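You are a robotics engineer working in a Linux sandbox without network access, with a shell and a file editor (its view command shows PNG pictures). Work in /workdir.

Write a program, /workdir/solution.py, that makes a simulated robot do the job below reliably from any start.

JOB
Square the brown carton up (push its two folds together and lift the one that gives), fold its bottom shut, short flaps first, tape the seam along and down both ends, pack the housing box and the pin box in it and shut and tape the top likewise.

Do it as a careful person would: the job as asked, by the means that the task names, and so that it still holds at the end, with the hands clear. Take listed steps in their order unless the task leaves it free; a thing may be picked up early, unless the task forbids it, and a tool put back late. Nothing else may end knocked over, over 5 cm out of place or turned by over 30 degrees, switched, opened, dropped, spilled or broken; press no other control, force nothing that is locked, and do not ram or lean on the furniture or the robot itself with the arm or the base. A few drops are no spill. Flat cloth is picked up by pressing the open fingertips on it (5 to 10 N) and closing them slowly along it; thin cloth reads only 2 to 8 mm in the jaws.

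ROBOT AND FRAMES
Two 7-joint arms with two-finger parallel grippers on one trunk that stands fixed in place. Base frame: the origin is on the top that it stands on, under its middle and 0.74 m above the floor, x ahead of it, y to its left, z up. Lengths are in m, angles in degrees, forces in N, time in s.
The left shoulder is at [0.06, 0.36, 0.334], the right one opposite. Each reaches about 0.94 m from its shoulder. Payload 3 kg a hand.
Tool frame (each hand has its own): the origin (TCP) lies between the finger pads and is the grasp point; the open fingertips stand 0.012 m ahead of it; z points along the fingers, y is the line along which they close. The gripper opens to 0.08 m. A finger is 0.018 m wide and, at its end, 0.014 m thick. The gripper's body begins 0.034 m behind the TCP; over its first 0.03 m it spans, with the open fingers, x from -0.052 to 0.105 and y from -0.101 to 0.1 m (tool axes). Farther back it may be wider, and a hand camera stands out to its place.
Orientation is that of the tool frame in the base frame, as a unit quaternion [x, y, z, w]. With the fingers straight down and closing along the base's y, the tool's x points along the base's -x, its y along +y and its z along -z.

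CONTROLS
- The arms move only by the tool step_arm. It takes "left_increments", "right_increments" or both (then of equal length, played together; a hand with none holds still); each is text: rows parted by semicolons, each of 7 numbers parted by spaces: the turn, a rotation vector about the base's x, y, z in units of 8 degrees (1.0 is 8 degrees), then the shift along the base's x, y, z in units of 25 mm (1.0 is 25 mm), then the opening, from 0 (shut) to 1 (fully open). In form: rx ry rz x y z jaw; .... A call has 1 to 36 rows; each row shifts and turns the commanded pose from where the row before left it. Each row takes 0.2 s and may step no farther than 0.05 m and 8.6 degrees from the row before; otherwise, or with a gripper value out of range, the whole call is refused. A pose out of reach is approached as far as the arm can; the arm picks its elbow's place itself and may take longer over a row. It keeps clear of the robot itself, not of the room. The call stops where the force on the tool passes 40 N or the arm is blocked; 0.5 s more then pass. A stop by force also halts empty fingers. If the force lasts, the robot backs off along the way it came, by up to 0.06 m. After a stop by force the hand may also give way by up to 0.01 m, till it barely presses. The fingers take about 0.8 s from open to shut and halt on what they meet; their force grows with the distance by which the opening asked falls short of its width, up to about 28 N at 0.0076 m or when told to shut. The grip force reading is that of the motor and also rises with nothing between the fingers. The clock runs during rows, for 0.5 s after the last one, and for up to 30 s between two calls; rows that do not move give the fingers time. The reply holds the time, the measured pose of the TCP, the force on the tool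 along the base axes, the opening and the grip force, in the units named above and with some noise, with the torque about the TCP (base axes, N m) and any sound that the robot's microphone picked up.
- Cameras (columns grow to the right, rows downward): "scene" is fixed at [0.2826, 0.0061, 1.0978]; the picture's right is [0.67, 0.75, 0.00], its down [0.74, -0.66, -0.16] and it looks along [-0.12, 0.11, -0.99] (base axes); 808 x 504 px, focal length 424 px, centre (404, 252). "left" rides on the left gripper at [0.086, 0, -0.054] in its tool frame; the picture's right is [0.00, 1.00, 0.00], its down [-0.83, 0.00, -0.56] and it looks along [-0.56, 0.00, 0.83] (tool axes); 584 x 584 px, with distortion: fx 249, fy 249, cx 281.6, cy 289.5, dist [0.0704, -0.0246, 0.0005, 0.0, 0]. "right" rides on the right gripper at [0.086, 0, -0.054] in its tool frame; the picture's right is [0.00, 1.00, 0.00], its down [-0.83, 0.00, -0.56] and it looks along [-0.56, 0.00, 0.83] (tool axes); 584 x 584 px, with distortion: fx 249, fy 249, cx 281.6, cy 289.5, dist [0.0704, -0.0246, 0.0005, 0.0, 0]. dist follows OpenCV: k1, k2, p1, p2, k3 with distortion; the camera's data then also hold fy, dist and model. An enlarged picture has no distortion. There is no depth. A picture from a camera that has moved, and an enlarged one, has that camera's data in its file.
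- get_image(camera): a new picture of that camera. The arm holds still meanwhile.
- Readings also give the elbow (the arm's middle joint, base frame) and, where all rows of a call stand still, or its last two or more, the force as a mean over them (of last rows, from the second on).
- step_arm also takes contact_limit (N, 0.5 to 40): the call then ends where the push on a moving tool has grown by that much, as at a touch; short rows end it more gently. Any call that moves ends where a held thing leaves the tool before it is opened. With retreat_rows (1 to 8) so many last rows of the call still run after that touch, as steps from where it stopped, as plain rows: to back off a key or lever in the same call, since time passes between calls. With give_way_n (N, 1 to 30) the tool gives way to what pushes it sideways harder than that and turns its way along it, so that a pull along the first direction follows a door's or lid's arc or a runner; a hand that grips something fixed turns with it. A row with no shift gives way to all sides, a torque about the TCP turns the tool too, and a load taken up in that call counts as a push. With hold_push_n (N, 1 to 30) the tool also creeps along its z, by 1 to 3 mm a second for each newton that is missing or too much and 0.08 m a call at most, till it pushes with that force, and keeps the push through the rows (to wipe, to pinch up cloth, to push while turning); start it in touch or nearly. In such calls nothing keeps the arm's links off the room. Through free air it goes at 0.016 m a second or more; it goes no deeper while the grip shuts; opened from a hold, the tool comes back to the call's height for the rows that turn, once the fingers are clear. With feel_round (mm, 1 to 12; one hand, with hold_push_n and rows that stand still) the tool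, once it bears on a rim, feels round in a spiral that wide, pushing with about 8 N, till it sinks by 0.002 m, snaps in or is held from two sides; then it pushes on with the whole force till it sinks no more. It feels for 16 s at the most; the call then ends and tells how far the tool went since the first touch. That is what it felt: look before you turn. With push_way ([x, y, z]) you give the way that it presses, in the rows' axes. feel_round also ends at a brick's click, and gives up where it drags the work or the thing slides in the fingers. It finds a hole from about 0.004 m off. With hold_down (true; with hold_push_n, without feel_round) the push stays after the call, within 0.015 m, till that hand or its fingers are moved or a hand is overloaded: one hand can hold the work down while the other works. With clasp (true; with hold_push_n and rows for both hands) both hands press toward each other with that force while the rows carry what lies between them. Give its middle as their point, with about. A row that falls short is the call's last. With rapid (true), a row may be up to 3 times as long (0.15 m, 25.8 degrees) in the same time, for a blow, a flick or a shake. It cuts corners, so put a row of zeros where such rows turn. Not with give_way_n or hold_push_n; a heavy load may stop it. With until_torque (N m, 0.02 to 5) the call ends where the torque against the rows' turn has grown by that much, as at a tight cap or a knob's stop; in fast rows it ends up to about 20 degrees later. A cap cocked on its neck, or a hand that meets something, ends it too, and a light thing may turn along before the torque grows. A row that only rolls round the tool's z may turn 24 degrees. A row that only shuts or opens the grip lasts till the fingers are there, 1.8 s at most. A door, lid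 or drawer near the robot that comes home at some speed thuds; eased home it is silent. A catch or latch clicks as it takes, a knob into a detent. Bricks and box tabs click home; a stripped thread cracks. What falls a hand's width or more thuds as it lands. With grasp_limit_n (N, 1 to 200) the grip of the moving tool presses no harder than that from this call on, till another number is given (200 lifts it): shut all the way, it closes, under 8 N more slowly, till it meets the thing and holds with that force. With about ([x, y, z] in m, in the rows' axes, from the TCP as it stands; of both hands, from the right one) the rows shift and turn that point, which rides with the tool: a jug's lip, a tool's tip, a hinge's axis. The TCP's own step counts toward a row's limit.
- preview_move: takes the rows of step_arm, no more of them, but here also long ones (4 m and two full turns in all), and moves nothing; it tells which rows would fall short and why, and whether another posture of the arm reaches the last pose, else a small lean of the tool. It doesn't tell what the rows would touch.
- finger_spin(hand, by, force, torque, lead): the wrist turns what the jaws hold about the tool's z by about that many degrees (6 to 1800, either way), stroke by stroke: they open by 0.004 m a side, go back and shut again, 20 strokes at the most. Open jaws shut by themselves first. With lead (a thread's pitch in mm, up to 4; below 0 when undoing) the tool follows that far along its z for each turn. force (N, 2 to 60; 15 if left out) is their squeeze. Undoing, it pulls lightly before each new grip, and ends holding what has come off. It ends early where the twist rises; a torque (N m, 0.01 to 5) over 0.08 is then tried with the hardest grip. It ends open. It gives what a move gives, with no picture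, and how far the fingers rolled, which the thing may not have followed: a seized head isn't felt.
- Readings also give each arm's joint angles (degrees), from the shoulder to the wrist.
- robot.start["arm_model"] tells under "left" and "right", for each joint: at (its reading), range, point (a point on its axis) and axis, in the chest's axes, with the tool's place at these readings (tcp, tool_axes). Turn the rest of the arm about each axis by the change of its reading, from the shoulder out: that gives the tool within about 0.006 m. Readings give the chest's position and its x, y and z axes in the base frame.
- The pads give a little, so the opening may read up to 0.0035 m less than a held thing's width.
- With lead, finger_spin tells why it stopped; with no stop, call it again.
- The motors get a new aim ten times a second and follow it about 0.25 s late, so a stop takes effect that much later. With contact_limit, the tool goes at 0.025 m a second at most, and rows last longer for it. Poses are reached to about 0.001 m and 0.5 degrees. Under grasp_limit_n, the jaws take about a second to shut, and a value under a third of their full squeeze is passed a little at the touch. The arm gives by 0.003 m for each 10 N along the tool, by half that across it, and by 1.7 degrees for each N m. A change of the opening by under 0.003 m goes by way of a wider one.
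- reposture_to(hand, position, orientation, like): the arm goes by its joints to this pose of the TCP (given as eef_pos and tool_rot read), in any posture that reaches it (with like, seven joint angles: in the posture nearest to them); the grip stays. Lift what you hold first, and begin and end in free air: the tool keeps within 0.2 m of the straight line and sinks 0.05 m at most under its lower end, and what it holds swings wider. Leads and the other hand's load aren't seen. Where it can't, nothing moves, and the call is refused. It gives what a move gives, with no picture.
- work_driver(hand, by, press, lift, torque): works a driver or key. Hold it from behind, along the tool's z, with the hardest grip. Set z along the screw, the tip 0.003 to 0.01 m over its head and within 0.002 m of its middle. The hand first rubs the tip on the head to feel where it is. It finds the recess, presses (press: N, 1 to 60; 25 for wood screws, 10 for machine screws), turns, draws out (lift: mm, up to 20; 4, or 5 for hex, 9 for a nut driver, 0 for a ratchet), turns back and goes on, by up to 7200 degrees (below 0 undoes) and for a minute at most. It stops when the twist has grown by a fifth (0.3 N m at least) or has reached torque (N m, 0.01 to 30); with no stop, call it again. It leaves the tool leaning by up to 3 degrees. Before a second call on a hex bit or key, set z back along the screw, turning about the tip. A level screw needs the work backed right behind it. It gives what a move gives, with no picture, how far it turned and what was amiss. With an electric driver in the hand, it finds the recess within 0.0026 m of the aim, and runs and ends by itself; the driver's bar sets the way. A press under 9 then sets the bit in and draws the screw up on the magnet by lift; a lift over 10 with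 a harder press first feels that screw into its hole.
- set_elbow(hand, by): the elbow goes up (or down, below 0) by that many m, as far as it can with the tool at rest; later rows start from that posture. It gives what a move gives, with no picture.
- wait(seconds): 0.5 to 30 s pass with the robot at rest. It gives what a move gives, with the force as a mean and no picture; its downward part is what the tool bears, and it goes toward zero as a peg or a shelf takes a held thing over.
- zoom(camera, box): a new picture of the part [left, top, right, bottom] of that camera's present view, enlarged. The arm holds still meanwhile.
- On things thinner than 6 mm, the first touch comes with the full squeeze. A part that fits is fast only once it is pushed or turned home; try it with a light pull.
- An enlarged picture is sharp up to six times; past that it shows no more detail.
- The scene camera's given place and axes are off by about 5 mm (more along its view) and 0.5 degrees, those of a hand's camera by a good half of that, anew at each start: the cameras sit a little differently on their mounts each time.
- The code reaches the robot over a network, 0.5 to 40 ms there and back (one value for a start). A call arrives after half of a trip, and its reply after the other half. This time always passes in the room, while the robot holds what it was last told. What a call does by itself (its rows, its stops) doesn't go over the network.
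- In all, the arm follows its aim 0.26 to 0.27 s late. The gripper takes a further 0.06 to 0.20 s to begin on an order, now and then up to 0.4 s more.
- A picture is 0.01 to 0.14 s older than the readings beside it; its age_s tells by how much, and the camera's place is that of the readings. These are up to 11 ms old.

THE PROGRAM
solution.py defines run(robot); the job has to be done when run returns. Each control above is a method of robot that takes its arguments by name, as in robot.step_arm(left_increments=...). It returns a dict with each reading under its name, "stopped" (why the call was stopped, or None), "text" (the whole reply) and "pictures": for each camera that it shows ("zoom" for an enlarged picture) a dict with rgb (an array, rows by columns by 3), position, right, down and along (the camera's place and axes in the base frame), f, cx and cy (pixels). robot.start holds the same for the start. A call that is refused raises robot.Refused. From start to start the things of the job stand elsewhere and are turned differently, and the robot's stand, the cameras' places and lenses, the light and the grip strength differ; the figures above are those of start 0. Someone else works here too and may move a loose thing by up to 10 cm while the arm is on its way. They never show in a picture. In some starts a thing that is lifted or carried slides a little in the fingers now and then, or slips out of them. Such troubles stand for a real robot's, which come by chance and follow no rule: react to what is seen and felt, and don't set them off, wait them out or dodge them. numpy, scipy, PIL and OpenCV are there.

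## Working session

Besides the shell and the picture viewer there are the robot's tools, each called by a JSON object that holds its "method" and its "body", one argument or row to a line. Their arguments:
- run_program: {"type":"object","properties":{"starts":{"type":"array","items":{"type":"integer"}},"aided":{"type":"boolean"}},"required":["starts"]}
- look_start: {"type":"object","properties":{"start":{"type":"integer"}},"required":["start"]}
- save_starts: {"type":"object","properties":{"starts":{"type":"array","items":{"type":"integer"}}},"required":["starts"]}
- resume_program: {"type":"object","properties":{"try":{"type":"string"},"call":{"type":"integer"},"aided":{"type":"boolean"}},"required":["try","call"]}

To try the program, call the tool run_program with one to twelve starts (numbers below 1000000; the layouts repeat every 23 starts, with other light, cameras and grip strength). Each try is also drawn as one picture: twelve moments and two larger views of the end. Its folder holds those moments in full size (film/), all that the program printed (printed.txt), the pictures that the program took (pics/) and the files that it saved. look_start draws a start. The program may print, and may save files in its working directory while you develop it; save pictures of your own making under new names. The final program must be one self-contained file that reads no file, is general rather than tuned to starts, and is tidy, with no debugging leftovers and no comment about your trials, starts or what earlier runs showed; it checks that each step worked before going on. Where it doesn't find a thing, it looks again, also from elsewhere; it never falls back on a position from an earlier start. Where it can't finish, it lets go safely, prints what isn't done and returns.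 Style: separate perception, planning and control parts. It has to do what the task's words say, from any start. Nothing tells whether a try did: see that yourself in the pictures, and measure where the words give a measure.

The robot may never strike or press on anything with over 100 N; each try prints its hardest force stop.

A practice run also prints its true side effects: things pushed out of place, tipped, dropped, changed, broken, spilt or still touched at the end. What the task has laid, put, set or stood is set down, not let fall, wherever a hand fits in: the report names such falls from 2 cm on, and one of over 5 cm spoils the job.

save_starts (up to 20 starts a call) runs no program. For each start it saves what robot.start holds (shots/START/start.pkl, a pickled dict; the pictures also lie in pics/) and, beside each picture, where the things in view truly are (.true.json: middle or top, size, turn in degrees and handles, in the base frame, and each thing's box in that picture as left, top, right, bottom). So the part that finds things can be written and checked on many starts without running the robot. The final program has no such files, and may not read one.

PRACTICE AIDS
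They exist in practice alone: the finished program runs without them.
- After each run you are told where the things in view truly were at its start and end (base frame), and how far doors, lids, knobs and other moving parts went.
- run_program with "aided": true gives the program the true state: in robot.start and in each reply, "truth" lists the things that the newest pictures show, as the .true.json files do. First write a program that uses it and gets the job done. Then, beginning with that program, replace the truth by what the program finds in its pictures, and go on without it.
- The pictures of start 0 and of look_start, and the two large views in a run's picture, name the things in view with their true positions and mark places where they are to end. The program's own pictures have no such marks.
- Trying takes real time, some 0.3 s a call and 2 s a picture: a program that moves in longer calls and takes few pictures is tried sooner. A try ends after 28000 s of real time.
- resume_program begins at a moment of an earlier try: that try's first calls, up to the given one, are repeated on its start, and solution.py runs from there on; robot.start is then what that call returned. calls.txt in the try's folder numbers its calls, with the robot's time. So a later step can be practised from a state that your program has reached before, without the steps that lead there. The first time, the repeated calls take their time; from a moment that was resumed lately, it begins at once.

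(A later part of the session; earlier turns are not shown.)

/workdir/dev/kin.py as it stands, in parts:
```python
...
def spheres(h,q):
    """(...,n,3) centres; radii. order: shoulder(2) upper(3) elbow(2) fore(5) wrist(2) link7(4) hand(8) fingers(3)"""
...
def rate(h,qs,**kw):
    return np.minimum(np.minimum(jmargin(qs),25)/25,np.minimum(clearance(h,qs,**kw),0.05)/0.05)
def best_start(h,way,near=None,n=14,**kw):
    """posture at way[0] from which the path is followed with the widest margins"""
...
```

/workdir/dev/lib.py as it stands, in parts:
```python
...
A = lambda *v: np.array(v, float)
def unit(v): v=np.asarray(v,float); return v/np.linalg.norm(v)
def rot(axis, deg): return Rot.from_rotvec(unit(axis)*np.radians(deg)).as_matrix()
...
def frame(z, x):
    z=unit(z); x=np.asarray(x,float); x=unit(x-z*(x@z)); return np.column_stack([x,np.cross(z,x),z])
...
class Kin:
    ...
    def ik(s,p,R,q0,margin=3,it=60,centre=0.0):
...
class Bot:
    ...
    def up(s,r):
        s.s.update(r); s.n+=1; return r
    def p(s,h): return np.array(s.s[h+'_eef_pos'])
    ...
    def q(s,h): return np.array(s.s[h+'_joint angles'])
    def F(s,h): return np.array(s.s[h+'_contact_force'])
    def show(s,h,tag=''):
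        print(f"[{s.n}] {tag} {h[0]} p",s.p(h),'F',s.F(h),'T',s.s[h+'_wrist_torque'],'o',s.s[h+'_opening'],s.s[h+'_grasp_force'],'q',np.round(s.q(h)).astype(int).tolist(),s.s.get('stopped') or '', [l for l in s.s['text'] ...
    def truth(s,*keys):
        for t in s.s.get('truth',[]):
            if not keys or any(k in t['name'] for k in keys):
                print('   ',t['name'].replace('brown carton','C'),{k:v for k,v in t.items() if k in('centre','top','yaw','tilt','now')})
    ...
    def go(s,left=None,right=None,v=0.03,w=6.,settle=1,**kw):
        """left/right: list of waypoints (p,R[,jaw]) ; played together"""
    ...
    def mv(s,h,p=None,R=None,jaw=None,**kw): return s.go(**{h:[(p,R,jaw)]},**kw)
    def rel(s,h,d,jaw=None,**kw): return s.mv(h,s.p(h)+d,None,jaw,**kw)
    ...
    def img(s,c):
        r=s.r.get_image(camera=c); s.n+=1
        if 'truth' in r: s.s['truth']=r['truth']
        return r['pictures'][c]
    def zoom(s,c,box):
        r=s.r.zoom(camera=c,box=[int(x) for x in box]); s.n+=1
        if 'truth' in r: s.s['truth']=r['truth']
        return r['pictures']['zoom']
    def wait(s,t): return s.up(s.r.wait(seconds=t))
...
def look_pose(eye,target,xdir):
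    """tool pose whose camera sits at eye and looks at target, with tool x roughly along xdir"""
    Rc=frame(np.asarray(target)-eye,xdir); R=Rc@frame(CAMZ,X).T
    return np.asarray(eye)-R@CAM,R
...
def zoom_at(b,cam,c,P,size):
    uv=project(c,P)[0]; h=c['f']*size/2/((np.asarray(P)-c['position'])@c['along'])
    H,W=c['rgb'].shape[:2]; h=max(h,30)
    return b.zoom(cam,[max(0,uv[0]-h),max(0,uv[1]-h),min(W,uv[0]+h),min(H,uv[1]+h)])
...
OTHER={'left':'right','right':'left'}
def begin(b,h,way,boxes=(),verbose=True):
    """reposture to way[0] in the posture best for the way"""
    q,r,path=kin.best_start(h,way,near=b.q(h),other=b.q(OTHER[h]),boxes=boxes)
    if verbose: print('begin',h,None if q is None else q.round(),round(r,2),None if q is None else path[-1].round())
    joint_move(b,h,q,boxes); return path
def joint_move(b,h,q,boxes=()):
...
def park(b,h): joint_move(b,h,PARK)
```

View /workdir/view/a.png

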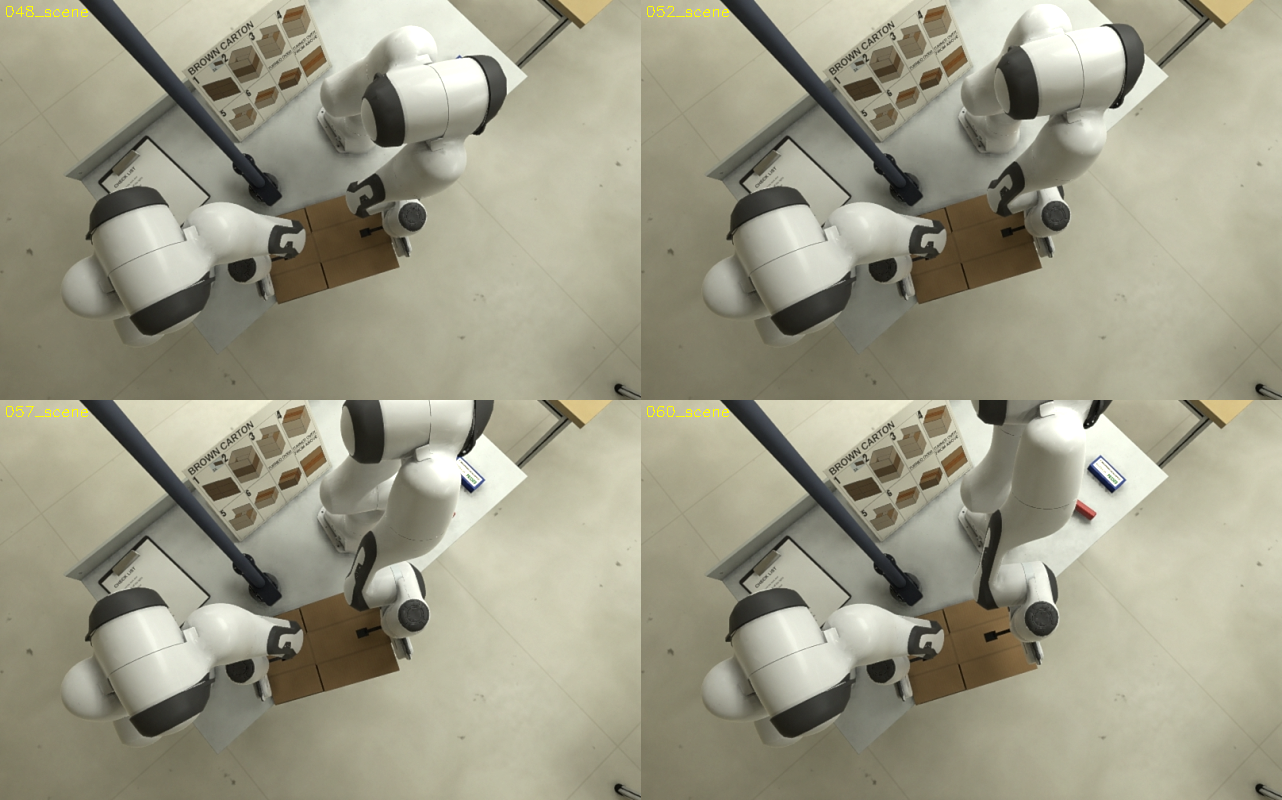

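```bash
cd /workdir && cat >> dev/lib.py <<'EOF'
def ang(b,cam='scene',pos=False):
    b.img(cam); o=[]
    for t in b.s['truth']:
        if 'carton' in t['name'] and 'inside' not in t['name']:
            n=''.join(w[0] if w not in('bottom','back') else {'bottom':'B','back':'k'}[w] for w in t['name'].split()[2:]) or 'C'
            o.append(f"{n}:{t['now']}"+(str(t['centre']) if pos else '') if 'now' in t else f"{n}:{t['centre']},{t['yaw']},{t['tilt']}")
    print('    ',' '.join(sorted(o)))
EOF
cat > solution.py <<'EOF'
import sys; sys.path.insert(0,'/workdir/dev')
from lib import *
def run(robot):
    b=Bot(robot)
    c=A(0.237,-0.037,0); u=A(0.4226,0.9063,0); v=np.cross(Z,u)
    pA=c-0.145*u+Z*0.014; pC=c+0.315*u+Z*0.014
    RA=frame(-Z,u); RC=frame(-Z,u)
    begin(b,'right',[(pA+Z*0.08,RA),(pA,RA)])
    begin(b,'left',[(pC+Z*0.08,RC),(pC,RC),(c+0.12*u+0.2*Z,RC)])
    ang(b,pos=True)
    b.go(left=(pC,RC),right=(pA,RA),v=0.015,settle=3); b.show('left'); b.show('right')
    b.rel('right',0.015*u,v=0.003)
    def pr(): print((b.p('left')-c)@u,(b.p('right')-c)@u,b.p('left')[2],'F',round(b.F('left')@u,1),b.F('left')[2],round(b.F('right')@u,1),b.F('right')[2])
    b.rel('left',-0.04*u,v=0.003,contact_limit=4); pr()
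    b.img('left'); b.zoom('left',[100,250,480,450]); ang(b,pos=True)
    for i in range(10):
        b.up(robot.step_arm(left_increments='0 0 0 %f %f 0 1; 0 0 0 0 0 0 1; 0 0 0 0 0 0 1'%tuple(-u[:2]*0.04))); pr()
        if b.F('left')@u>32: break
    ang(b); b.zoom('left',[100,250,480,450])
EOF
```

```text
(no output)
```

{"method": "resume_program", "body": {
  "try": "007_start0",
  "call": 22,
  "aided": true
}}

```text
start 0: the program ran to its end; ended at 73 s after 23 calls; force stops 0; side effects: dp carton is still touched; dp carton right is still touched; dp carton back is still touched; dp carton left is still touched; picture: runs/009_start0/film.png
truly, at the start (base frame, m): housing box middle [0.196, -0.172, 0.015], turned -57.0 degrees; brown carton inside top [0.16, 0.165, 0.089], turned 90.0 degrees; pin box middle [0.043, -0.122, 0.02], turned -80.0 degrees; brown carton back bottom flap middle [0.209, 0.335, 0.012], turned to 0.0 degrees (shut 90.0, open 0.0)
truly, at the end (base frame, m): housing box middle [0.15, 0.78, 0.015], turned 0.0 degrees; brown carton inside top [0.276, -0.063, 0.089], turned 65.0 degrees; pin box middle [0.041, -0.141, 0.02], turned -92.0 degrees; brown carton left wall middle [0.221, -0.076, 0.009], turned to 2.0 degrees (shut 90.0, open 0.0); brown carton right wall middle [0.322, 0.142, 0.005], turned to 2.0 degrees (shut 90.0, open 0.0); brown carton left top flap middle [0.139, -0.038, 0.009], turned to 0.1 degrees (shut 90.0, open 0.0); brown carton back wall middle [0.307, 0.11, 0.012], turned to 178.0 degrees (shut 90.0, open 0.0); brown carton right top flap middle [0.24, 0.18, 0.005], turned to -0.0 degrees (shut 90.0, open 0.0); brown carton right bottom flap middle [0.403, 0.104, 0.005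], turned to -0.0 degrees (shut 90.0, open 0.0); brown carton left bottom flap middle [0.302, -0.113, 0.008], turned to 0.3 degrees (shut 90.0, open 0.0); brown carton front top flap middle [0.15, -0.004, 0.002], turned to 0.0 degrees (shut 90.0, open 0.0); brown carton back top flap middle [0.222, 0.15, 0.012], turned to 0.0 degrees (shut 90.0, open 0.0); brown carton back bottom flap middle [0.392, 0.071, 0.012], turned to 0.0 degrees (shut 90.0, open 0.0); brown carton front bottom flap middle [0.32, -0.083, 0.002], turned to 0.0 degrees (shut 90.0, open 0.0)
truly, parts that move: brown carton back bottom flap turns from 90 (shut) to 0 (open) degrees: 0 at the start, 0 to 0 on the way, 0 at the end; brown carton left wall turns from 90 (shut) to 0 (open) degrees: 2 at the start, 2 to 2 on the way, 2 at the end; brown carton left bottom flap turns from 90 (shut) to 0 (open) degrees: 0.3 at the start, 0.3 to 0.3 on the way, 0.3 at the end; brown carton front bottom flap turns from 90 (shut) to 0 (open) degrees: 0 at the start, 0 to 0 on the way, 0 at the end; brown carton left top flap turns from 90 (shut) to 0 (open) degrees: 0.1 at the start, 0.1 to 0.1 on the way, 0.1 at the end; brown carton front top flap turns from 90 (shut) to 0 (open) degrees: 0 at the start, 0 to 0 on the way, 0 at the end; brown carton back wall turns from 90 (shut) to 0 (open) degrees: 178 at the start, 178 to 178 on the way, 178 at the end; brown carton back top flap turns from 90 (shut) to 0 (open) degrees: 0 at the start, 0 to 0 on the way, 0 at the end
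begin right [  3.  10.  66. 158. 151. -20.  31.] 0.52 [ 69.  20.   5. 158. 137.  -2.  52.]
begin left [ 21.  -3.  -2. 169.  -0.  14. -95.] 0.22 [ 40. -19.  13. 160.   6.  38. -68.]
     C:[0.234, -0.046, 0.002],65.0,0 fBf:0.0[0.319, -0.085, 0.002] ftf:0.0[0.148, -0.007, 0.002] kBf:0.0[0.39, 0.07, 0.012] ktf:0.0[0.219, 0.148, 0.012] kw:178.0[0.304, 0.109, 0.012] lBf:0.3[0.301, -0.115, 0.008] ltf:0.1[0.137, -0.04, 0.009] lw:2.0[0.219, -0.078, 0.009] rBf:-0.0[0.401, 0.103, 0.005] rw:2.0[0.319, 0.141, 0.005]
[6]  l p [0.3692 0.2481 0.0131] F [ 0.6 -0.6 -0.4] T [-0.02, 0.01, 0.0] o 0.0797 0.1 q [20, 18, 1, 164, 2, -3, -97]  
[6]  r p [ 0.1758 -0.1685  0.0139] F [-0.1  0.6 -0.9] T [-0.01, 0.0, 0.01] o 0.0799 0.2 q [74, 20, 2, 160, 128, -1, 64]  
0.29748934 -0.12990228999999998 0.0141 F 3.1 -0.3 -1.9 0.2
     C:[0.237, -0.039, 0.002],65.0,0 fBf:0.0[0.322, -0.078, 0.002] ftf:0.0[0.152, 0.001, 0.002] kBf:0.0[0.394, 0.076, 0.012] ktf:0.0[0.224, 0.155, 0.012] kw:178.0[0.309, 0.115, 0.012] lBf:0.3[0.304, -0.108, 0.008] ltf:0.1[0.141, -0.033, 0.009] lw:2.0[0.222, -0.07, 0.009] rBf:-0.0[0.405, 0.109, 0.005] rtf:-0.0[0.242, 0.185, 0.005] rw:2.0[0.324, 0.147, 0.005]
0.29687937 -0.13075410999999998 0.0143 F 2.2 -0.8 -2.5 0.6
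0.29632948 -0.13115889 0.014 F 3.5 -0.7 -3.4 -0.1
0.2957134 -0.13146692999999998 0.014 F 5.0 0.8 -5.5 1.5
0.29498836 -0.13196234 0.0141 F 7.5 0.1 -5.8 1.1
0.29434224000000003 -0.13268126999999996 0.0141 F 9.4 0.4 -7.9 1.9
0.29375619999999997 -0.13335793999999998 0.014 F 9.6 -0.2 -8.3 2.0
0.29352657 -0.13349083 0.014 F 10.7 2.5 -10.2 2.5
0.29294053000000003 -0.13425201999999997 0.0141 F 13.9 2.2 -11.6 2.6
0.29253575 -0.1346568 0.0141 F 14.8 2.9 -12.1 2.4
0.29181682 -0.1354241 0.0142 F 15.9 2.6 -14.5 4.1
     C:[0.235, -0.044, 0.002],65.0,0 fBf:0.0 ftf:0.0 kBf:0.0 ktf:0.0 kw:178.0 lBf:0.3 ltf:0.1 lw:2.0 rBf:-0.0 rtf:-0.0 rw:2.0
```

```bash
cd /workdir && python3 dev/sheet.py . -n zoom -c 2 -h 600; cat > solution.py <<'EOF'
import sys; sys.path.insert(0,'/workdir/dev')
from lib import *
def run(robot):
    b=Bot(robot)
    c=A(0.237,-0.037,0); u=A(0.4226,0.9063,0); v=np.cross(Z,u)
    def pr(): print(round((b.p('left')-c)@u,4),round((b.p('right')-c)@u,4),b.p('left')[2],b.p('right')[2],'F',round(b.F('left')@u,1),b.F('left')[2],round(b.F('right')@u,1),b.F('right')[2])
    def st(d): b.up(robot.step_arm(left_increments='0 0 0 %f %f %f 1; 0 0 0 0 0 0 1; 0 0 0 0 0 0 1'%tuple(d/0.025))); pr()
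    for i in range(10):
        st(-u*0.002)
        if b.F('left')@u>30: break
    ang(b)
    for i in range(6):
        st(Z*0.003-u*0.0005)
        if i%2: ang(b)
    b.zoom('left',[100,250,480,450])
EOF
tail -3 runs/009_start0/calls.txt
```

```text
/workdir/runs/009_start0 2
43 73.5 s step_arm
44 73.5 s get_image
45 73.5 s zoom
```

View /workdir/view/a.png

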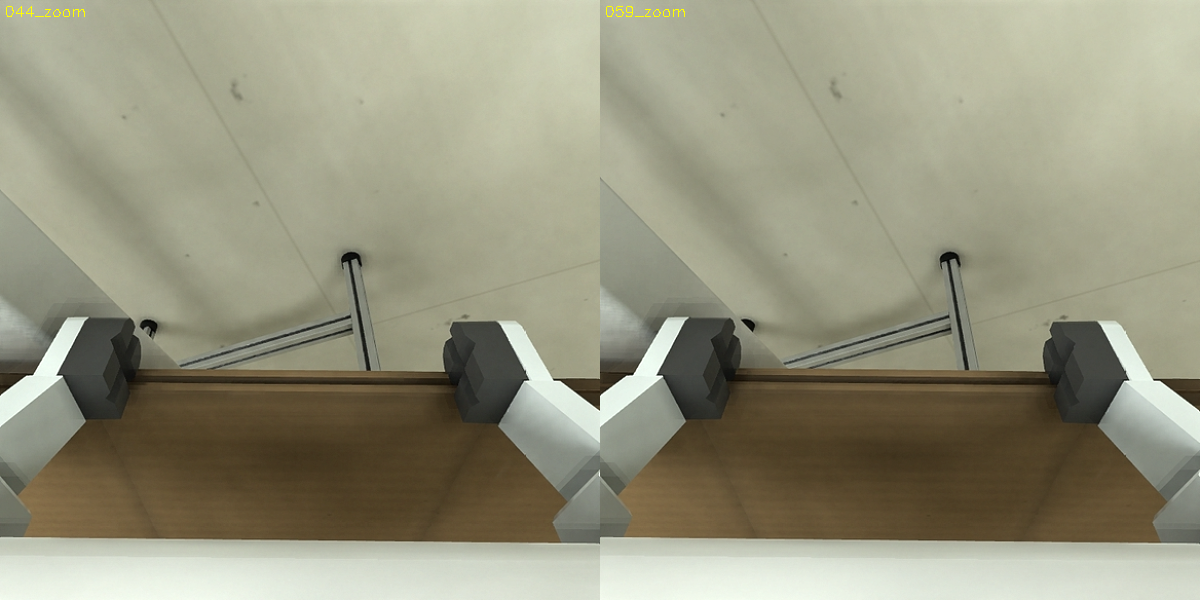

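{"method": "resume_program", "body": {
  "try": "009_start0",
  "call": 43,
  "aided": true
}}

```text
start 0: the program ran to its end; ended at 86 s after 16 calls; force stops 0; side effects: dp carton is still touched; dp carton right is still touched; dp carton left is still touched; picture: runs/010_start0/film.png
truly, at the start (base frame, m): housing box middle [0.196, -0.172, 0.015], turned -57.0 degrees; brown carton inside top [0.16, 0.165, 0.089], turned 90.0 degrees; pin box middle [0.043, -0.122, 0.02], turned -80.0 degrees; brown carton back bottom flap middle [0.209, 0.335, 0.012], turned to 0.0 degrees (shut 90.0, open 0.0)
truly, at the end (base frame, m): brown carton inside top [0.274, -0.069, 0.089], turned 65.0 degrees; pin box middle [0.039, -0.144, 0.02], turned -93.0 degrees; brown carton left wall middle [0.218, -0.083, 0.018], turned to 8.4 degrees (shut 90.0, open 0.0); brown carton right wall middle [0.319, 0.135, 0.014], turned to 8.4 degrees (shut 90.0, open 0.0); brown carton left top flap middle [0.136, -0.045, 0.018], turned to 0.2 degrees (shut 90.0, open 0.0); brown carton back wall middle [0.304, 0.102, 0.031], turned to 171.6 degrees (shut 90.0, open 0.0); brown carton left bottom flap middle [0.3, -0.121, 0.018], turned to 0.3 degrees (shut 90.0, open 0.0); brown carton right top flap middle [0.238, 0.173, 0.014], turned to -0.0 degrees (shut 90.0, open 0.0); brown carton right bottom flap middle [0.401, 0.097, 0.014], turned to -0.0 degrees (shut 90.0, open 0.0); brown carton front top flap middle [0.148, -0.011, 0.002], turned to 0.1 degrees (shut 90.0, open 0.0); brown carton back top flap middle [0.219, 0.142, 0.031], turned to 0.0 degrees (shut 90.0, open 0.0); brown carton back bottom flap middle [0.389, 0.063, 0.031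], turned to 0.0 degrees (shut 90.0, open 0.0); brown carton front bottom flap middle [0.318, -0.09, 0.002], turned to 0.0 degrees (shut 90.0, open 0.0)
truly, parts that move: brown carton back bottom flap turns from 90 (shut) to 0 (open) degrees: 0 at the start, 0 to 0 on the way, 0 at the end; brown carton left wall turns from 90 (shut) to 0 (open) degrees: 2 at the start, 2 to 8.4 on the way, 8.4 at the end; brown carton left bottom flap turns from 90 (shut) to 0 (open) degrees: 0.3 at the start, 0.3 to 0.3 on the way, 0.3 at the end; brown carton front bottom flap turns from 90 (shut) to 0 (open) degrees: 0 at the start, 0 to 0 on the way, 0 at the end; brown carton left top flap turns from 90 (shut) to 0 (open) degrees: 0.1 at the start, -0.1 to 0.2 on the way, 0.2 at the end; brown carton front top flap turns from 90 (shut) to 0 (open) degrees: 0 at the start, 0 to 0.1 on the way, 0.1 at the end; brown carton back wall turns from 90 (shut) to 0 (open) degrees: 178 at the start, 171.6 to 178 on the way, 171.6 at the end; brown carton back top flap turns from 90 (shut) to 0 (open) degrees: 0 at the start, 0 to 0 on the way, 0 at the end
0.2908 -0.1364 0.0141 0.0136 F 18.5 2.5 -17.0 2.6
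0.29 -0.1371 0.0141 0.0135 F 20.9 1.9 -18.3 2.0
0.2887 -0.1384 0.014 0.0135 F 24.6 3.5 -22.6 6.3
0.2873 -0.1395 0.0141 0.0136 F 28.1 2.4 -24.2 4.2
0.2864 -0.1405 0.014 0.0135 F 30.5 3.4 -25.7 4.6
     C:[0.234, -0.049, 0.002],65.0,0 fBf:0.0 ftf:0.1 kBf:0.0 ktf:0.0 kw:178.0 lBf:0.3 ltf:-0.1 lw:2.0 rBf:-0.0 rw:2.0
0.2856 -0.1413 0.0163 0.0134 F 30.4 0.1 -28.5 6.8
0.2853 -0.1414 0.0198 0.0134 F 32.1 0.9 -28.9 5.8
     C:[0.233, -0.05, 0.002],65.0,0 fBf:0.0 ftf:0.1 kBf:0.0 ktf:0.0 kw:176.1 lBf:0.3 ltf:-0.1 lw:3.9 rBf:-0.0 rw:3.9
0.2849 -0.1417 0.0239 0.0134 F 32.5 0.9 -29.5 6.4
0.2843 -0.1417 0.0265 0.0134 F 28.3 1.5 -30.0 6.5
     C:[0.233, -0.05, 0.002],65.0,0 fBf:0.0 ftf:0.1 kBf:0.0 ktf:0.0 kw:173.9 lBf:0.3 ltf:0.1 lw:6.1 rBf:-0.0 rw:6.1
0.2838 -0.1418 0.0301 0.0134 F 33.1 2.5 -29.7 5.9
0.2833 -0.142 0.0328 0.0137 F 32.9 2.4 -28.7 5.6
     C:[0.233, -0.05, 0.002],65.0,0 fBf:0.0 ftf:0.1 kBf:0.0 ktf:0.0 kw:171.6 lBf:0.3 ltf:0.2 lw:8.4 rBf:-0.0 rw:8.4
```

```bash
cd /workdir && tail -3 runs/010_start0/calls.txt; cat > solution.py <<'EOF'
import sys; sys.path.insert(0,'/workdir/dev')
from lib import *
def run(robot):
    b=Bot(robot)
    c=A(0.233,-0.05,0); u=A(0.4226,0.9063,0); v=np.cross(Z,u)
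    def pr(): print(round((b.p('left')-c)@u,4),round((b.p('right')-c)@u,4),b.p('left')[2],b.p('right')[2],'F',round(b.F('left')@u,1),b.F('left')[2],round(b.F('right')@u,1),b.F('right')[2])
    def st(d,n=1): b.up(robot.step_arm(left_increments='0 0 0 %f %f %f 1;'%tuple(d/0.025/n)*n+' 0 0 0 0 0 0 1; 0 0 0 0 0 0 1; 0 0 0 0 0 0 1')); pr()
    P=lambda a:0.17*(u*np.cos(np.radians(a))+Z*np.sin(np.radians(a)))
    a0=8.4
    for a in (12,16,20,25,30,35,40,45,50):
        st(P(a)-P(a0)+u*(0.004 if b.F('left')@u>15 else 0),3); a0=a
        if a in (20,30,50): ang(b)
    b.img('left');b.img('right')
    b.rel('left',u*0.1,v=0.005); ang(b); b.wait(5); ang(b)
EOF
```

```text
57 85.8 s step_arm
58 85.8 s get_image
59 85.8 s zoom
```

{"method": "resume_program", "body": {
  "try": "010_start0",
  "call": 57,
  "aided": true
}}

```text
start 0: the program ran to its end; ended at 111 s after 18 calls; force stops 1, the hardest at 40 N; side effects: dp carton left is still touched; dp carton left bottom is still touched; dp carton left top is still touched; picture: runs/011_start0/film.png
truly, at the start (base frame, m): housing box middle [0.196, -0.172, 0.015], turned -57.0 degrees; brown carton inside top [0.16, 0.165, 0.089], turned 90.0 degrees; pin box middle [0.043, -0.122, 0.02], turned -80.0 degrees; brown carton back bottom flap middle [0.209, 0.335, 0.012], turned to 0.0 degrees (shut 90.0, open 0.0)
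truly, at the end (base frame, m): brown carton middle [0.233, -0.051, 0.002], turned 65.0 degrees; housing box middle [0.15, 0.78, 0.015], turned 0.0 degrees; brown carton inside top [0.273, -0.069, 0.089], turned 65.0 degrees; pin box middle [0.039, -0.145, 0.02], turned -93.0 degrees; brown carton left wall middle [0.218, -0.083, 0.009], turned to 2.0 degrees (shut 90.0, open 0.0); brown carton left top flap middle [0.136, -0.045, 0.008], turned to 0.1 degrees (shut 90.0, open 0.0); brown carton left bottom flap middle [0.3, -0.12, 0.008], turned to 0.1 degrees (shut 90.0, open 0.0); brown carton front top flap middle [0.148, -0.011, 0.002], turned to 0.0 degrees (shut 90.0, open 0.0); brown carton front bottom flap middle [0.318, -0.09, 0.002], turned to 0.1 degrees (shut 90.0, open 0.0); brown carton right wall middle [0.319, 0.136, 0.005], turned to 2.0 degrees (shut 90.0, open 0.0); brown carton right bottom flap middle [0.4, 0.098, 0.005], turned to -0.2 degrees (shut 90.0, open 0.0); brown carton right top flap middle [0.237, 0.173, 0.005], turned to -0.0 degrees (shut 90.0, open 0.0); brown carton back wall middle [0.304, 0.103, 0.012], turned to 178.0 degrees (shut 90.0, open 0.0); brown carton back bottom flap middle [0.389, 0.064, 0.012], turned to 0.1 degrees (shut 90.0, open 0.0); brown carton back top flap middle [0.219, 0.143, 0.012], turned to 0.1 degrees (shut 90.0, open 0.0)
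truly, parts that move: brown carton back bottom flap turns from 90 (shut) to 0 (open) degrees: 0 at the start, 0 to 0.1 on the way, 0.1 at the end; brown carton left wall turns from 90 (shut) to 0 (open) degrees: 2 at the start, 2 to 36.7 on the way, 2 at the end; brown carton right wall turns from 90 (shut) to 0 (open) degrees: 2 at the start, 2 to 36.7 on the way, 2 at the end; brown carton left top flap turns from 90 (shut) to 0 (open) degrees: 0.1 at the start, -0.1 to 0.5 on the way, 0.1 at the end; brown carton back wall turns from 90 (shut) to 0 (open) degrees: 178 at the start, 143.3 to 178 on the way, 178 at the end; brown carton right top flap turns from 90 (shut) to 0 (open) degrees: -0 at the start, -0 to -0 on the way, -0 at the end; brown carton right bottom flap turns from 90 (shut) to 0 (open) degrees: -0 at the start, -0.2 to -0 on the way, -0.2 at the end; brown carton left bottom flap turns from 90 (shut) to 0 (open) degrees: 0.3 at the start, 0.1 to 0.3 on the way, 0.1 at the end
0.2966 -0.1275 0.043 0.0136 F 25.2 2.1 -28.0 5.1
0.2963 -0.1254 0.0546 0.0136 F 21.5 2.4 -22.3 3.6
0.295 -0.1232 0.0667 0.0135 F 15.7 2.9 -18.6 1.9
     fBf:0.0 ftf:0.1 kBf:0.0 ktf:0.0 kw:159.9 lBf:0.3 ltf:0.3 lw:20.1 rBf:-0.0 rtf:-0.0 rw:20.1
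0.2919 -0.1213 0.0807 0.0135 F 11.4 3.3 -12.6 0.0
0.2855 -0.1214 0.0938 0.0135 F 11.6 4.6 -13.1 1.3
     fBf:0.0 ftf:0.1 kBf:0.0 ktf:0.0 kw:149.9 lBf:0.3 ltf:0.3 lw:30.1 rBf:-0.0 rtf:-0.0 rw:30.1
0.2798 -0.1208 0.105 0.0173 F 21.1 3.7 -22.3 -1.0
0.279 -0.1183 0.1081 0.0221 F 2.5 0.5 0.7 12.0
0.271 -0.1212 0.1187 0.0216 F 10.7 1.3 -9.9 5.4
0.2624 -0.1215 0.1296 0.0258 F 23.3 0.7 -20.3 7.2
     fBf:0.1 ftf:0.1 kBf:0.0 ktf:0.0 kw:143.3 lBf:0.3 ltf:0.5 lw:36.7 rBf:-0.0 rtf:-0.0 rw:36.7
     C:[0.233, -0.051, 0.002],65.0,0 fBf:0.1 ftf:0.0 kBf:0.1 ktf:0.1 kw:178.0 lBf:0.1 ltf:0.1 lw:2.0 rBf:-0.2 rtf:-0.0 rw:2.0
     C:[0.233, -0.051, 0.002],65.0,0 fBf:0.1 ftf:0.0 kBf:0.1 ktf:0.1 kw:178.0 lBf:0.1 ltf:0.1 lw:2.0 rBf:-0.2 rtf:-0.0 rw:2.0
```

```bash
cd /workdir
cat > solution.py <<'EOF'
import sys; sys.path.insert(0,'/workdir/dev')
from lib import *
def gun(b):
    b.img('scene'); b.truth('gun')
def run(robot):
    b=Bot(robot)
    park(b,'right')
    G=rot(Z,-170); g=A(0.086,0.586,0)
    p=g+G@A(-0.045,-0.015,0.029)
    for sx in (1,-1):
        R=frame(-Z,sx*G[:,0]); print(sx,kin.best_start('left',[(p+Z*0.15,R),(p,R)])[:2])
    R=frame(-Z,-G[:,0])
    begin(b,'left',[(p+Z*0.15,R),(p,R)])
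    b.mv('left',p+Z*0.05,R,settle=4); b.show('left')
    b.mv('left',p,R,v=0.01,settle=4); b.show('left')
    b.img('left')
    b.mv('left',jaw=0,settle=3); b.show('left')
    b.rel('left',Z*0.01,v=0.003,settle=5); b.show('left')
    b.rel('left',Z*0.08,v=0.01,settle=5); b.show('left')
    b.wait(3); b.show('left'); b.img('left'); gun(b)
    b.wait(10); b.show('left'); gun(b)
EOF
```

```text
(no output)
```

{"method": "resume_program", "body": {
  "try": "007_start0",
  "call": 22,
  "aided": true
}}

```text
start 0: the program crashed; ended at 51 s after 1 calls; force stops 0; side effects: none; picture: runs/012_start0/film.png
truly, at the start (base frame, m): housing box middle [0.196, -0.172, 0.015], turned -57.0 degrees; brown carton inside top [0.16, 0.165, 0.089], turned 90.0 degrees; pin box middle [0.043, -0.122, 0.02], turned -80.0 degrees; brown carton back bottom flap middle [0.209, 0.335, 0.012], turned to 0.0 degrees (shut 90.0, open 0.0)
truly, at the end (base frame, m): housing box middle [0.15, 0.78, 0.015], turned 0.0 degrees; brown carton inside top [0.274, -0.064, 0.089], turned 65.0 degrees; pin box middle [0.041, -0.141, 0.02], turned -92.0 degrees
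truly, parts that move: brown carton back bottom flap turns from 90 (shut) to 0 (open) degrees: 0 at the start, 0 to 0 on the way, 0 at the end; brown carton left wall turns from 90 (shut) to 0 (open) degrees: 2 at the start, 2 to 2 on the way, 2 at the end; brown carton left bottom flap turns from 90 (shut) to 0 (open) degrees: 0.3 at the start, 0.3 to 0.3 on the way, 0.3 at the end; brown carton front bottom flap turns from 90 (shut) to 0 (open) degrees: 0 at the start, 0 to 0 on the way, 0 at the end; brown carton left top flap turns from 90 (shut) to 0 (open) degrees: 0.1 at the start, 0.1 to 0.1 on the way, 0.1 at the end; brown carton front top flap turns from 90 (shut) to 0 (open) degrees: 0 at the start, 0 to 0 on the way, 0 at the end; brown carton back wall turns from 90 (shut) to 0 (open) degrees: 178 at the start, 178 to 178 on the way, 178 at the end; brown carton back top flap turns from 90 (shut) to 0 (open) degrees: 0 at the start, 0 to 0 on the way, 0 at the end
1 (None, -9)
-1 (None, -9)
begin left None -9 None
Traceback (most recent call last):
  File "solution.py", line 13, in run
    begin(b,'left',[(p+Z*0.15,R),(p,R)])
    ~~~~~^^^^^^^^^^^^^^^^^^^^^^^^^^^^^^^
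  File "/workdir/dev/lib.py", line 159, in begin
    joint_move(b,h,q,boxes); return path
    ~~~~~~~~~~^^^^^^^^^^^^^
  File "/workdir/dev/lib.py", line 167, in joint_move
    if cost(q0,q)<0.015:
       ~~~~^^^^^^
  File "/workdir/dev/lib.py", line 163, in cost
    path=a+(c-a)*np.linspace(0,1,25)[1:-1,None]
            ~^~
TypeError: unsupported operand type(s) for -: 'NoneType' and 'float'
```

```bash
cd /workdir && tail -4 runs/007_start0/calls.txt; cat > /tmp/t.py <<'EOF'
import sys; sys.path.insert(0,'/workdir/dev')
from lib import *
G=rot(Z,-170); g=A(0.086,0.586,0)
p=g+G@A(-0.045,-0.015,0.029)
for sx in (1,-1):
    R=frame(-Z,sx*G[:,0]); 
    for way in ([(p,R)],[(p+Z*0.06,R),(p,R)],[(p+A(0.03,0.1,0.1),R),(p+Z*0.05,R),(p,R)]):
        r=kin.best_start('left',way); print(sx,r[:2], None if r[0] is None else r[2][-1])
EOF
python3 /tmp/t.py
```

```text
20 42.4 s step_arm
21 44.3 s step_arm
22 47.0 s step_arm
23 47.0 s get_image
1 (array([ -56.8054,   19.996 ,  -34.252 ,  160.0135, -106.1043,  -11.5559,   27.    ]), np.float64(0.5489407155564371)) [ -56.8054   19.996   -34.252   160.0135 -106.1043  -11.5559   27.    ]
1 (array([ -35.7498,   13.5452,  -47.2052,  151.9538, -151.5106,  -21.1188,   81.    ]), np.float64(0.47524789815606255)) [ -65.6186   20.8589  -20.7494  152.3809 -137.6059  -10.7836   63.    ]
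1 (array([  29.3336,   47.4497,  -91.4204,  157.0327,   69.1368,   52.0114, -111.    ]), np.float64(0.061397010939155054)) [  30.5274   54.976   -68.2969  167.8755  102.991    51.3382 -125.    ]
-1 (array([ -56.8054,   19.996 ,  -34.252 ,  160.0135, -106.1043,  -11.5559, -153.    ]), np.float64(0.5489407155564376)) [ -56.8054   19.996   -34.252   160.0135 -106.1043  -11.5559 -153.    ]
-1 (array([-113.3404,   13.4591,   46.6657,  151.8965,  151.913 ,  -21.0744,  -31.    ]), np.float64(0.4770235478034573)) [-83.8182  20.8706  20.5723 152.2997 138.0004 -10.7829 -13.    ]
-1 (array([-126.1163,  -10.2623,   56.7362,  162.5054,   20.9537,   24.617 ,  101.    ]), np.float64(0.0008526686981645071)) [-158.8037  -39.7703  115.0656  167.0136   98.9599   35.9177   51.5   ]
```

```bash
cd /workdir && sed -i 's/Z\*0.15/Z*0.07/g; s/b.rel(.left.,Z\*0.08/b.rel("left",Z*0.05/' solution.py
```

```text
(no output)
```

{"method": "resume_program", "body": {
  "try": "007_start0",
  "call": 22,
  "aided": true
}}

```text
start 0: the program ran to its end; ended at 83 s after 15 calls; force stops 0; side effects: dp gun is still touched; picture: runs/013_start0/film.png
truly, at the start (base frame, m): housing box middle [0.196, -0.172, 0.015], turned -57.0 degrees; brown carton inside top [0.16, 0.165, 0.089], turned 90.0 degrees; pin box middle [0.043, -0.122, 0.02], turned -80.0 degrees; brown carton back bottom flap middle [0.209, 0.335, 0.012], turned to 0.0 degrees (shut 90.0, open 0.0)
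truly, at the end (base frame, m): housing box middle [0.15, 0.78, 0.015], turned 0.0 degrees; brown carton inside top [0.274, -0.064, 0.089], turned 65.0 degrees; pin box middle [0.041, -0.141, 0.02], turned -92.0 degrees; red tape gun middle [0.085, 0.584, 0.089], turned -170.0 degrees
truly, parts that move: brown carton back bottom flap turns from 90 (shut) to 0 (open) degrees: 0 at the start, 0 to 0 on the way, 0 at the end; brown carton left wall turns from 90 (shut) to 0 (open) degrees: 2 at the start, 2 to 2 on the way, 2 at the end; brown carton left bottom flap turns from 90 (shut) to 0 (open) degrees: 0.3 at the start, 0.3 to 0.3 on the way, 0.3 at the end; brown carton front bottom flap turns from 90 (shut) to 0 (open) degrees: 0 at the start, 0 to 0 on the way, 0 at the end; brown carton left top flap turns from 90 (shut) to 0 (open) degrees: 0.1 at the start, 0.1 to 0.1 on the way, 0.1 at the end; brown carton front top flap turns from 90 (shut) to 0 (open) degrees: 0 at the start, 0 to 0 on the way, 0 at the end; brown carton back wall turns from 90 (shut) to 0 (open) degrees: 178 at the start, 178 to 178 on the way, 178 at the end; brown carton back top flap turns from 90 (shut) to 0 (open) degrees: 0 at the start, 0 to 0 on the way, 0 at the end
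1 (array([ -29.3069,   12.5841,  -53.3226,  151.8971, -153.1349,  -22.748 ,   83.    ]), np.float64(0.4100810224123427))
-1 (array([-119.7583,   12.4757,   52.7548,  151.8429,  153.5372,  -22.7003,  -33.    ]), np.float64(0.41198805176782455))
begin left [ -29.   13.  -53.  152. -153.  -23.  -97.] 0.41 [ -65.   21.  -22.  153. -134.  -11. -121.]
[5]  l p [0.1273 0.6082 0.0787] F [-0.4  0.3  0. ] T [-0.03, -0.01, -0.02] o 0.0797 0.1 q [-40, 15, -44, 152, -148, -20, -104]  
[6]  l p [0.129  0.6091 0.0297] F [-0.5  0.   0.4] T [0.02, 0.02, -0.05] o 0.0797 0.0 q [-64, 21, -23, 153, -134, -11, -121]  
[8]  l p [0.1289 0.6091 0.0297] F [-0.7  0.3  0.5] T [-0.03, 0.04, -0.05] o 0.0224 27.8 q [-64, 21, -23, 153, -134, -11, -121]  
[9]  l p [0.1292 0.6091 0.0399] F [ 0.3 -0.6 -4.4] T [0.15, -0.27, 0.01] o 0.022 28.1 q [-57, 20, -29, 153, -136, -13, -118]  
[10]  l p [0.128  0.6098 0.09  ] F [-0.3 -0.5 -3.9] T [0.12, -0.3, 0.03] o 0.022 27.9 q [-33, 14, -50, 152, -151, -21, -100]  
[11]  l p [0.128  0.6097 0.09  ] F [ 0.  -0.9 -3.2] T [0.12, -0.28, 0.0] o 0.022 28.0 q [-33, 14, -50, 152, -151, -21, -100]  
    red tape gun {'centre': [0.085, 0.585, 0.089], 'yaw': -170.0, 'tilt': 0}
[14]  l p [0.128  0.6097 0.09  ] F [-0.5  0.4 -4.7] T [0.13, -0.27, 0.03] o 0.022 28.0 q [-33, 14, -50, 152, -151, -21, -100]  
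    red tape gun {'centre': [0.085, 0.584, 0.089], 'yaw': -170.0, 'tilt': 1}
```

```bash
cd /workdir && tail -3 runs/013_start0/calls.txt; cat >> dev/lib.py <<'EOF'
def gun_axes(t,n,th):
    c,s=np.cos(np.radians(th)),np.sin(np.radians(th)); x=-t*c-n*s; y=-t*s+n*c
    return np.column_stack([x,y,np.cross(x,y)])
T_GUN=np.diag([-1.,1,-1]); ROLLER_T=A(-0.1865,-0.034,0)
def gun_tool(c,t,n,th):
    R=gun_axes(t,n,th)@T_GUN; return c-R@ROLLER_T,R
def aim(b,h,target,eye,boxes=()):
    best=None
    for a in range(0,360,30):
        d=unit(np.asarray(target)-eye); x0=unit(np.cross(d,Z if abs(d[2])<0.95 else X)); p,R=look_pose(eye,target,rot(d,a)@x0)
        qs=kin.ik(h,p,R)
        if len(qs):
            sc=kin.rate(h,qs,other=b.q(OTHER[h]),boxes=boxes)-0.001*np.abs(qs-b.q(h)).sum(1)+0.3*np.minimum(kin.spheres(h,qs)[0][:,18:,2].min(1)-0.06,0)/0.01
            if best is None or sc.max()>best[0]: best=(sc.max(),qs[sc.argmax()])
    print('aim',best); joint_move(b,h,best[1],boxes)
def snap(b,h,P,size):
    if 'cam'+h not in b.s or np.abs(b.s['cam'+h][0]-b.q(h)).max()>0.5: b.s['cam'+h]=(b.q(h),b.img(h))
    return zoom_at(b,h,b.s['cam'+h][1],P,size)
EOF
cat > solution.py <<'EOF'
import sys; sys.path.insert(0,'/workdir/dev')
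from lib import *
def run(robot):
    b=Bot(robot)
    t=-Y; n=Z; c=A(0.24,0.08,0.014+0.012)
    way=[gun_tool(c+Z*0.1,t,n,60),gun_tool(c,t,n,60),gun_tool(c+t*0.15,t,n,60)]
    b.mv('left',A(0.2,0.68,0.1),v=0.01); b.show('left')
    begin(b,'left',way); b.wait(2); b.show('left')
    b.img('scene'); b.truth('gun')
    aim(b,'right',c+t*0.03,A(0.1,-0.1,0.16))
    b.mv('left',*gun_tool(c+Z*0.01,t,n,60),settle=4); b.show('left')
    snap(b,'right',c+Z*0.02,0.15)
    b.rel('left',-Z*0.03,v=0.002,contact_limit=3); b.show('left')
    for i in range(8):
        b.rel('left',t*0.01,v=0.005,settle=3); b.show('left')
        if i in(0,3,7): snap(b,'right',c+t*0.01*i+Z*0.02,0.17)
    b.truth('gun')
EOF
```

```text
35 72.6 s get_image
36 83.1 s wait
37 83.1 s get_image
```

{"method": "resume_program", "body": {
  "try": "013_start0",
  "call": 33,
  "aided": true
}}

```text
start 0: the program crashed; ended at 91 s after 9 calls; force stops 1, the hardest at 40 N; side effects: dp gun is still touched; picture: runs/014_start0/film.png
truly, at the start (base frame, m): housing box middle [0.196, -0.172, 0.015], turned -57.0 degrees; brown carton inside top [0.16, 0.165, 0.089], turned 90.0 degrees; pin box middle [0.043, -0.122, 0.02], turned -80.0 degrees; brown carton back bottom flap middle [0.209, 0.335, 0.012], turned to 0.0 degrees (shut 90.0, open 0.0)
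truly, at the end (base frame, m): brown carton middle [0.234, -0.046, 0.002], turned 65.0 degrees; housing box middle [0.15, 0.78, 0.015], turned 0.0 degrees; brown carton inside top [0.274, -0.064, 0.089], turned 65.0 degrees; pin box middle [0.041, -0.141, 0.02], turned -92.0 degrees; red tape gun middle [0.241, 0.054, 0.272], turned 86.0 degrees; brown carton left bottom flap middle [0.301, -0.115, 0.008], turned to 0.3 degrees (shut 90.0, open 0.0); brown carton front bottom flap middle [0.319, -0.085, 0.002], turned to 0.0 degrees (shut 90.0, open 0.0); brown carton left wall middle [0.219, -0.078, 0.009], turned to 2.0 degrees (shut 90.0, open 0.0); brown carton left top flap middle [0.137, -0.04, 0.009], turned to 0.1 degrees (shut 90.0, open 0.0); brown carton front top flap middle [0.148, -0.007, 0.002], turned to 0.0 degrees (shut 90.0, open 0.0); brown carton back bottom flap middle [0.39, 0.07, 0.012], turned to 0.0 degrees (shut 90.0, open 0.0); brown carton back wall middle [0.304, 0.109, 0.012], turned to 178.0 degrees (shut 90.0, open 0.0); brown carton back top flap middle [0.219, 0.148, 0.012], turned to 0.0 degrees (shut 90.0, open 0.0); brown carton right wall middle [0.319, 0.141, 0.005], turned to 2.0 degrees (shut 90.0, open 0.0); brown carton right bottom flap middle [0.401, 0.103, 0.005], turned to -0.0 degrees (shut 90.0, open 0.0)
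truly, parts that move: brown carton back bottom flap turns from 90 (shut) to 0 (open) degrees: 0 at the start, 0 to 0 on the way, 0 at the end; brown carton left wall turns from 90 (shut) to 0 (open) degrees: 2 at the start, 2 to 2 on the way, 2 at the end; brown carton left bottom flap turns from 90 (shut) to 0 (open) degrees: 0.3 at the start, 0.3 to 0.3 on the way, 0.3 at the end; brown carton front bottom flap turns from 90 (shut) to 0 (open) degrees: 0 at the start, 0 to 0 on the way, 0 at the end; brown carton left top flap turns from 90 (shut) to 0 (open) degrees: 0.1 at the start, 0.1 to 0.1 on the way, 0.1 at the end; brown carton front top flap turns from 90 (shut) to 0 (open) degrees: 0 at the start, 0 to 0 on the way, 0 at the end; brown carton back wall turns from 90 (shut) to 0 (open) degrees: 178 at the start, 178 to 178 on the way, 178 at the end; brown carton back top flap turns from 90 (shut) to 0 (open) degrees: 0 at the start, 0 to 0 on the way, 0 at the end
[1]  l p [0.1993 0.6801 0.0982] F [ 0.  -0.1 -4.3] T [0.1, -0.27, -0.03] o 0.022 28.3 q [-28, 25, -47, 135, -144, -32, -94]  
begin left [ 38.  17.   0. 121.  46. 122.  59.] 1.0 [ 46.  42.   4.  96.  55. 114.  64.]
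[5]  l p [0.2401 0.0161 0.3038] F [ 0.5 -0.8 -4.7] T [-0.25, -0.01, 0.01] o 0.022 28.1 q [35, 17, 3, 121, 46, 121, 59]  
    red tape gun {'centre': [0.241, 0.054, 0.272], 'yaw': 86.0, 'tilt': 88}
aim (np.float64(0.13943342455164331), array([ 75.6385,  -7.2019,   0.4044, 159.6049, 146.3185,   3.7929, -95.    ]))
  via (np.float64(-0.006636429027334476), array([ 12.6452,  13.9292,   3.3965, 169.    ,  89.7952,  41.0277, -69.3632]))
  joint_move off [ 13.  14.   3. 169.  90.  41. -69.]
[8]  r p [ 0.2955 -0.2248  0.0454] F [ 1.7 -0.3  3.6] T [-0.12, -0.07, 0.07] o 0.0764 0.0 q [8, 10, 5, 165, 81, 43, -64] stopped (right hand): the force on the tool passed its limit at 40 N (the readings are from after the stop); the commanded pose is now the measured one ['stops so far: 1, the hardest at 40 N', 'stopped (right hand): the force on the tool passed its limit at 40 N (the readings are from after the stop); the commanded pose is now the measured one']
Traceback (most recent call last):
  File "solution.py", line 10, in run
    aim(b,'right',c+t*0.03,A(0.1,-0.1,0.16))
    ~~~^^^^^^^^^^^^^^^^^^^^^^^^^^^^^^^^^^^^^
  File "/workdir/dev/lib.py", line 202, in aim
    print('aim',best); joint_move(b,h,best[1],boxes)
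                       ~~~~~~~~~~^^^^^^^^^^^^^^^^^^^
  File "/workdir/dev/lib.py", line 177, in joint_move
    qi=q0+(w-q0)*i/n; b.post(h,*kin.fk(h,qi),like=qi)
                      ~~~~~~^^^^^^^^^^^^^^^^^^^^^^^^^
  File "/workdir/dev/lib.py", line 106, in post
    return s.up(s.r.reposture_to(hand=h,position=[float(x) for x in p],orientation=Rot.from_matrix(R).as_quat().tolist(),**kw))
                ~~~~~~~~~~~~~~~~^^^^^^^^^^^^^^^^^^^^^^^^^^^^^^^^^^^^^^^^^^^^^^^^^^^^^^^^^^^^^^^^^^^^^^^^^^^^^^^^^^^^^^^^^^^^^^
Refused: it found no way there; nothing moved
```

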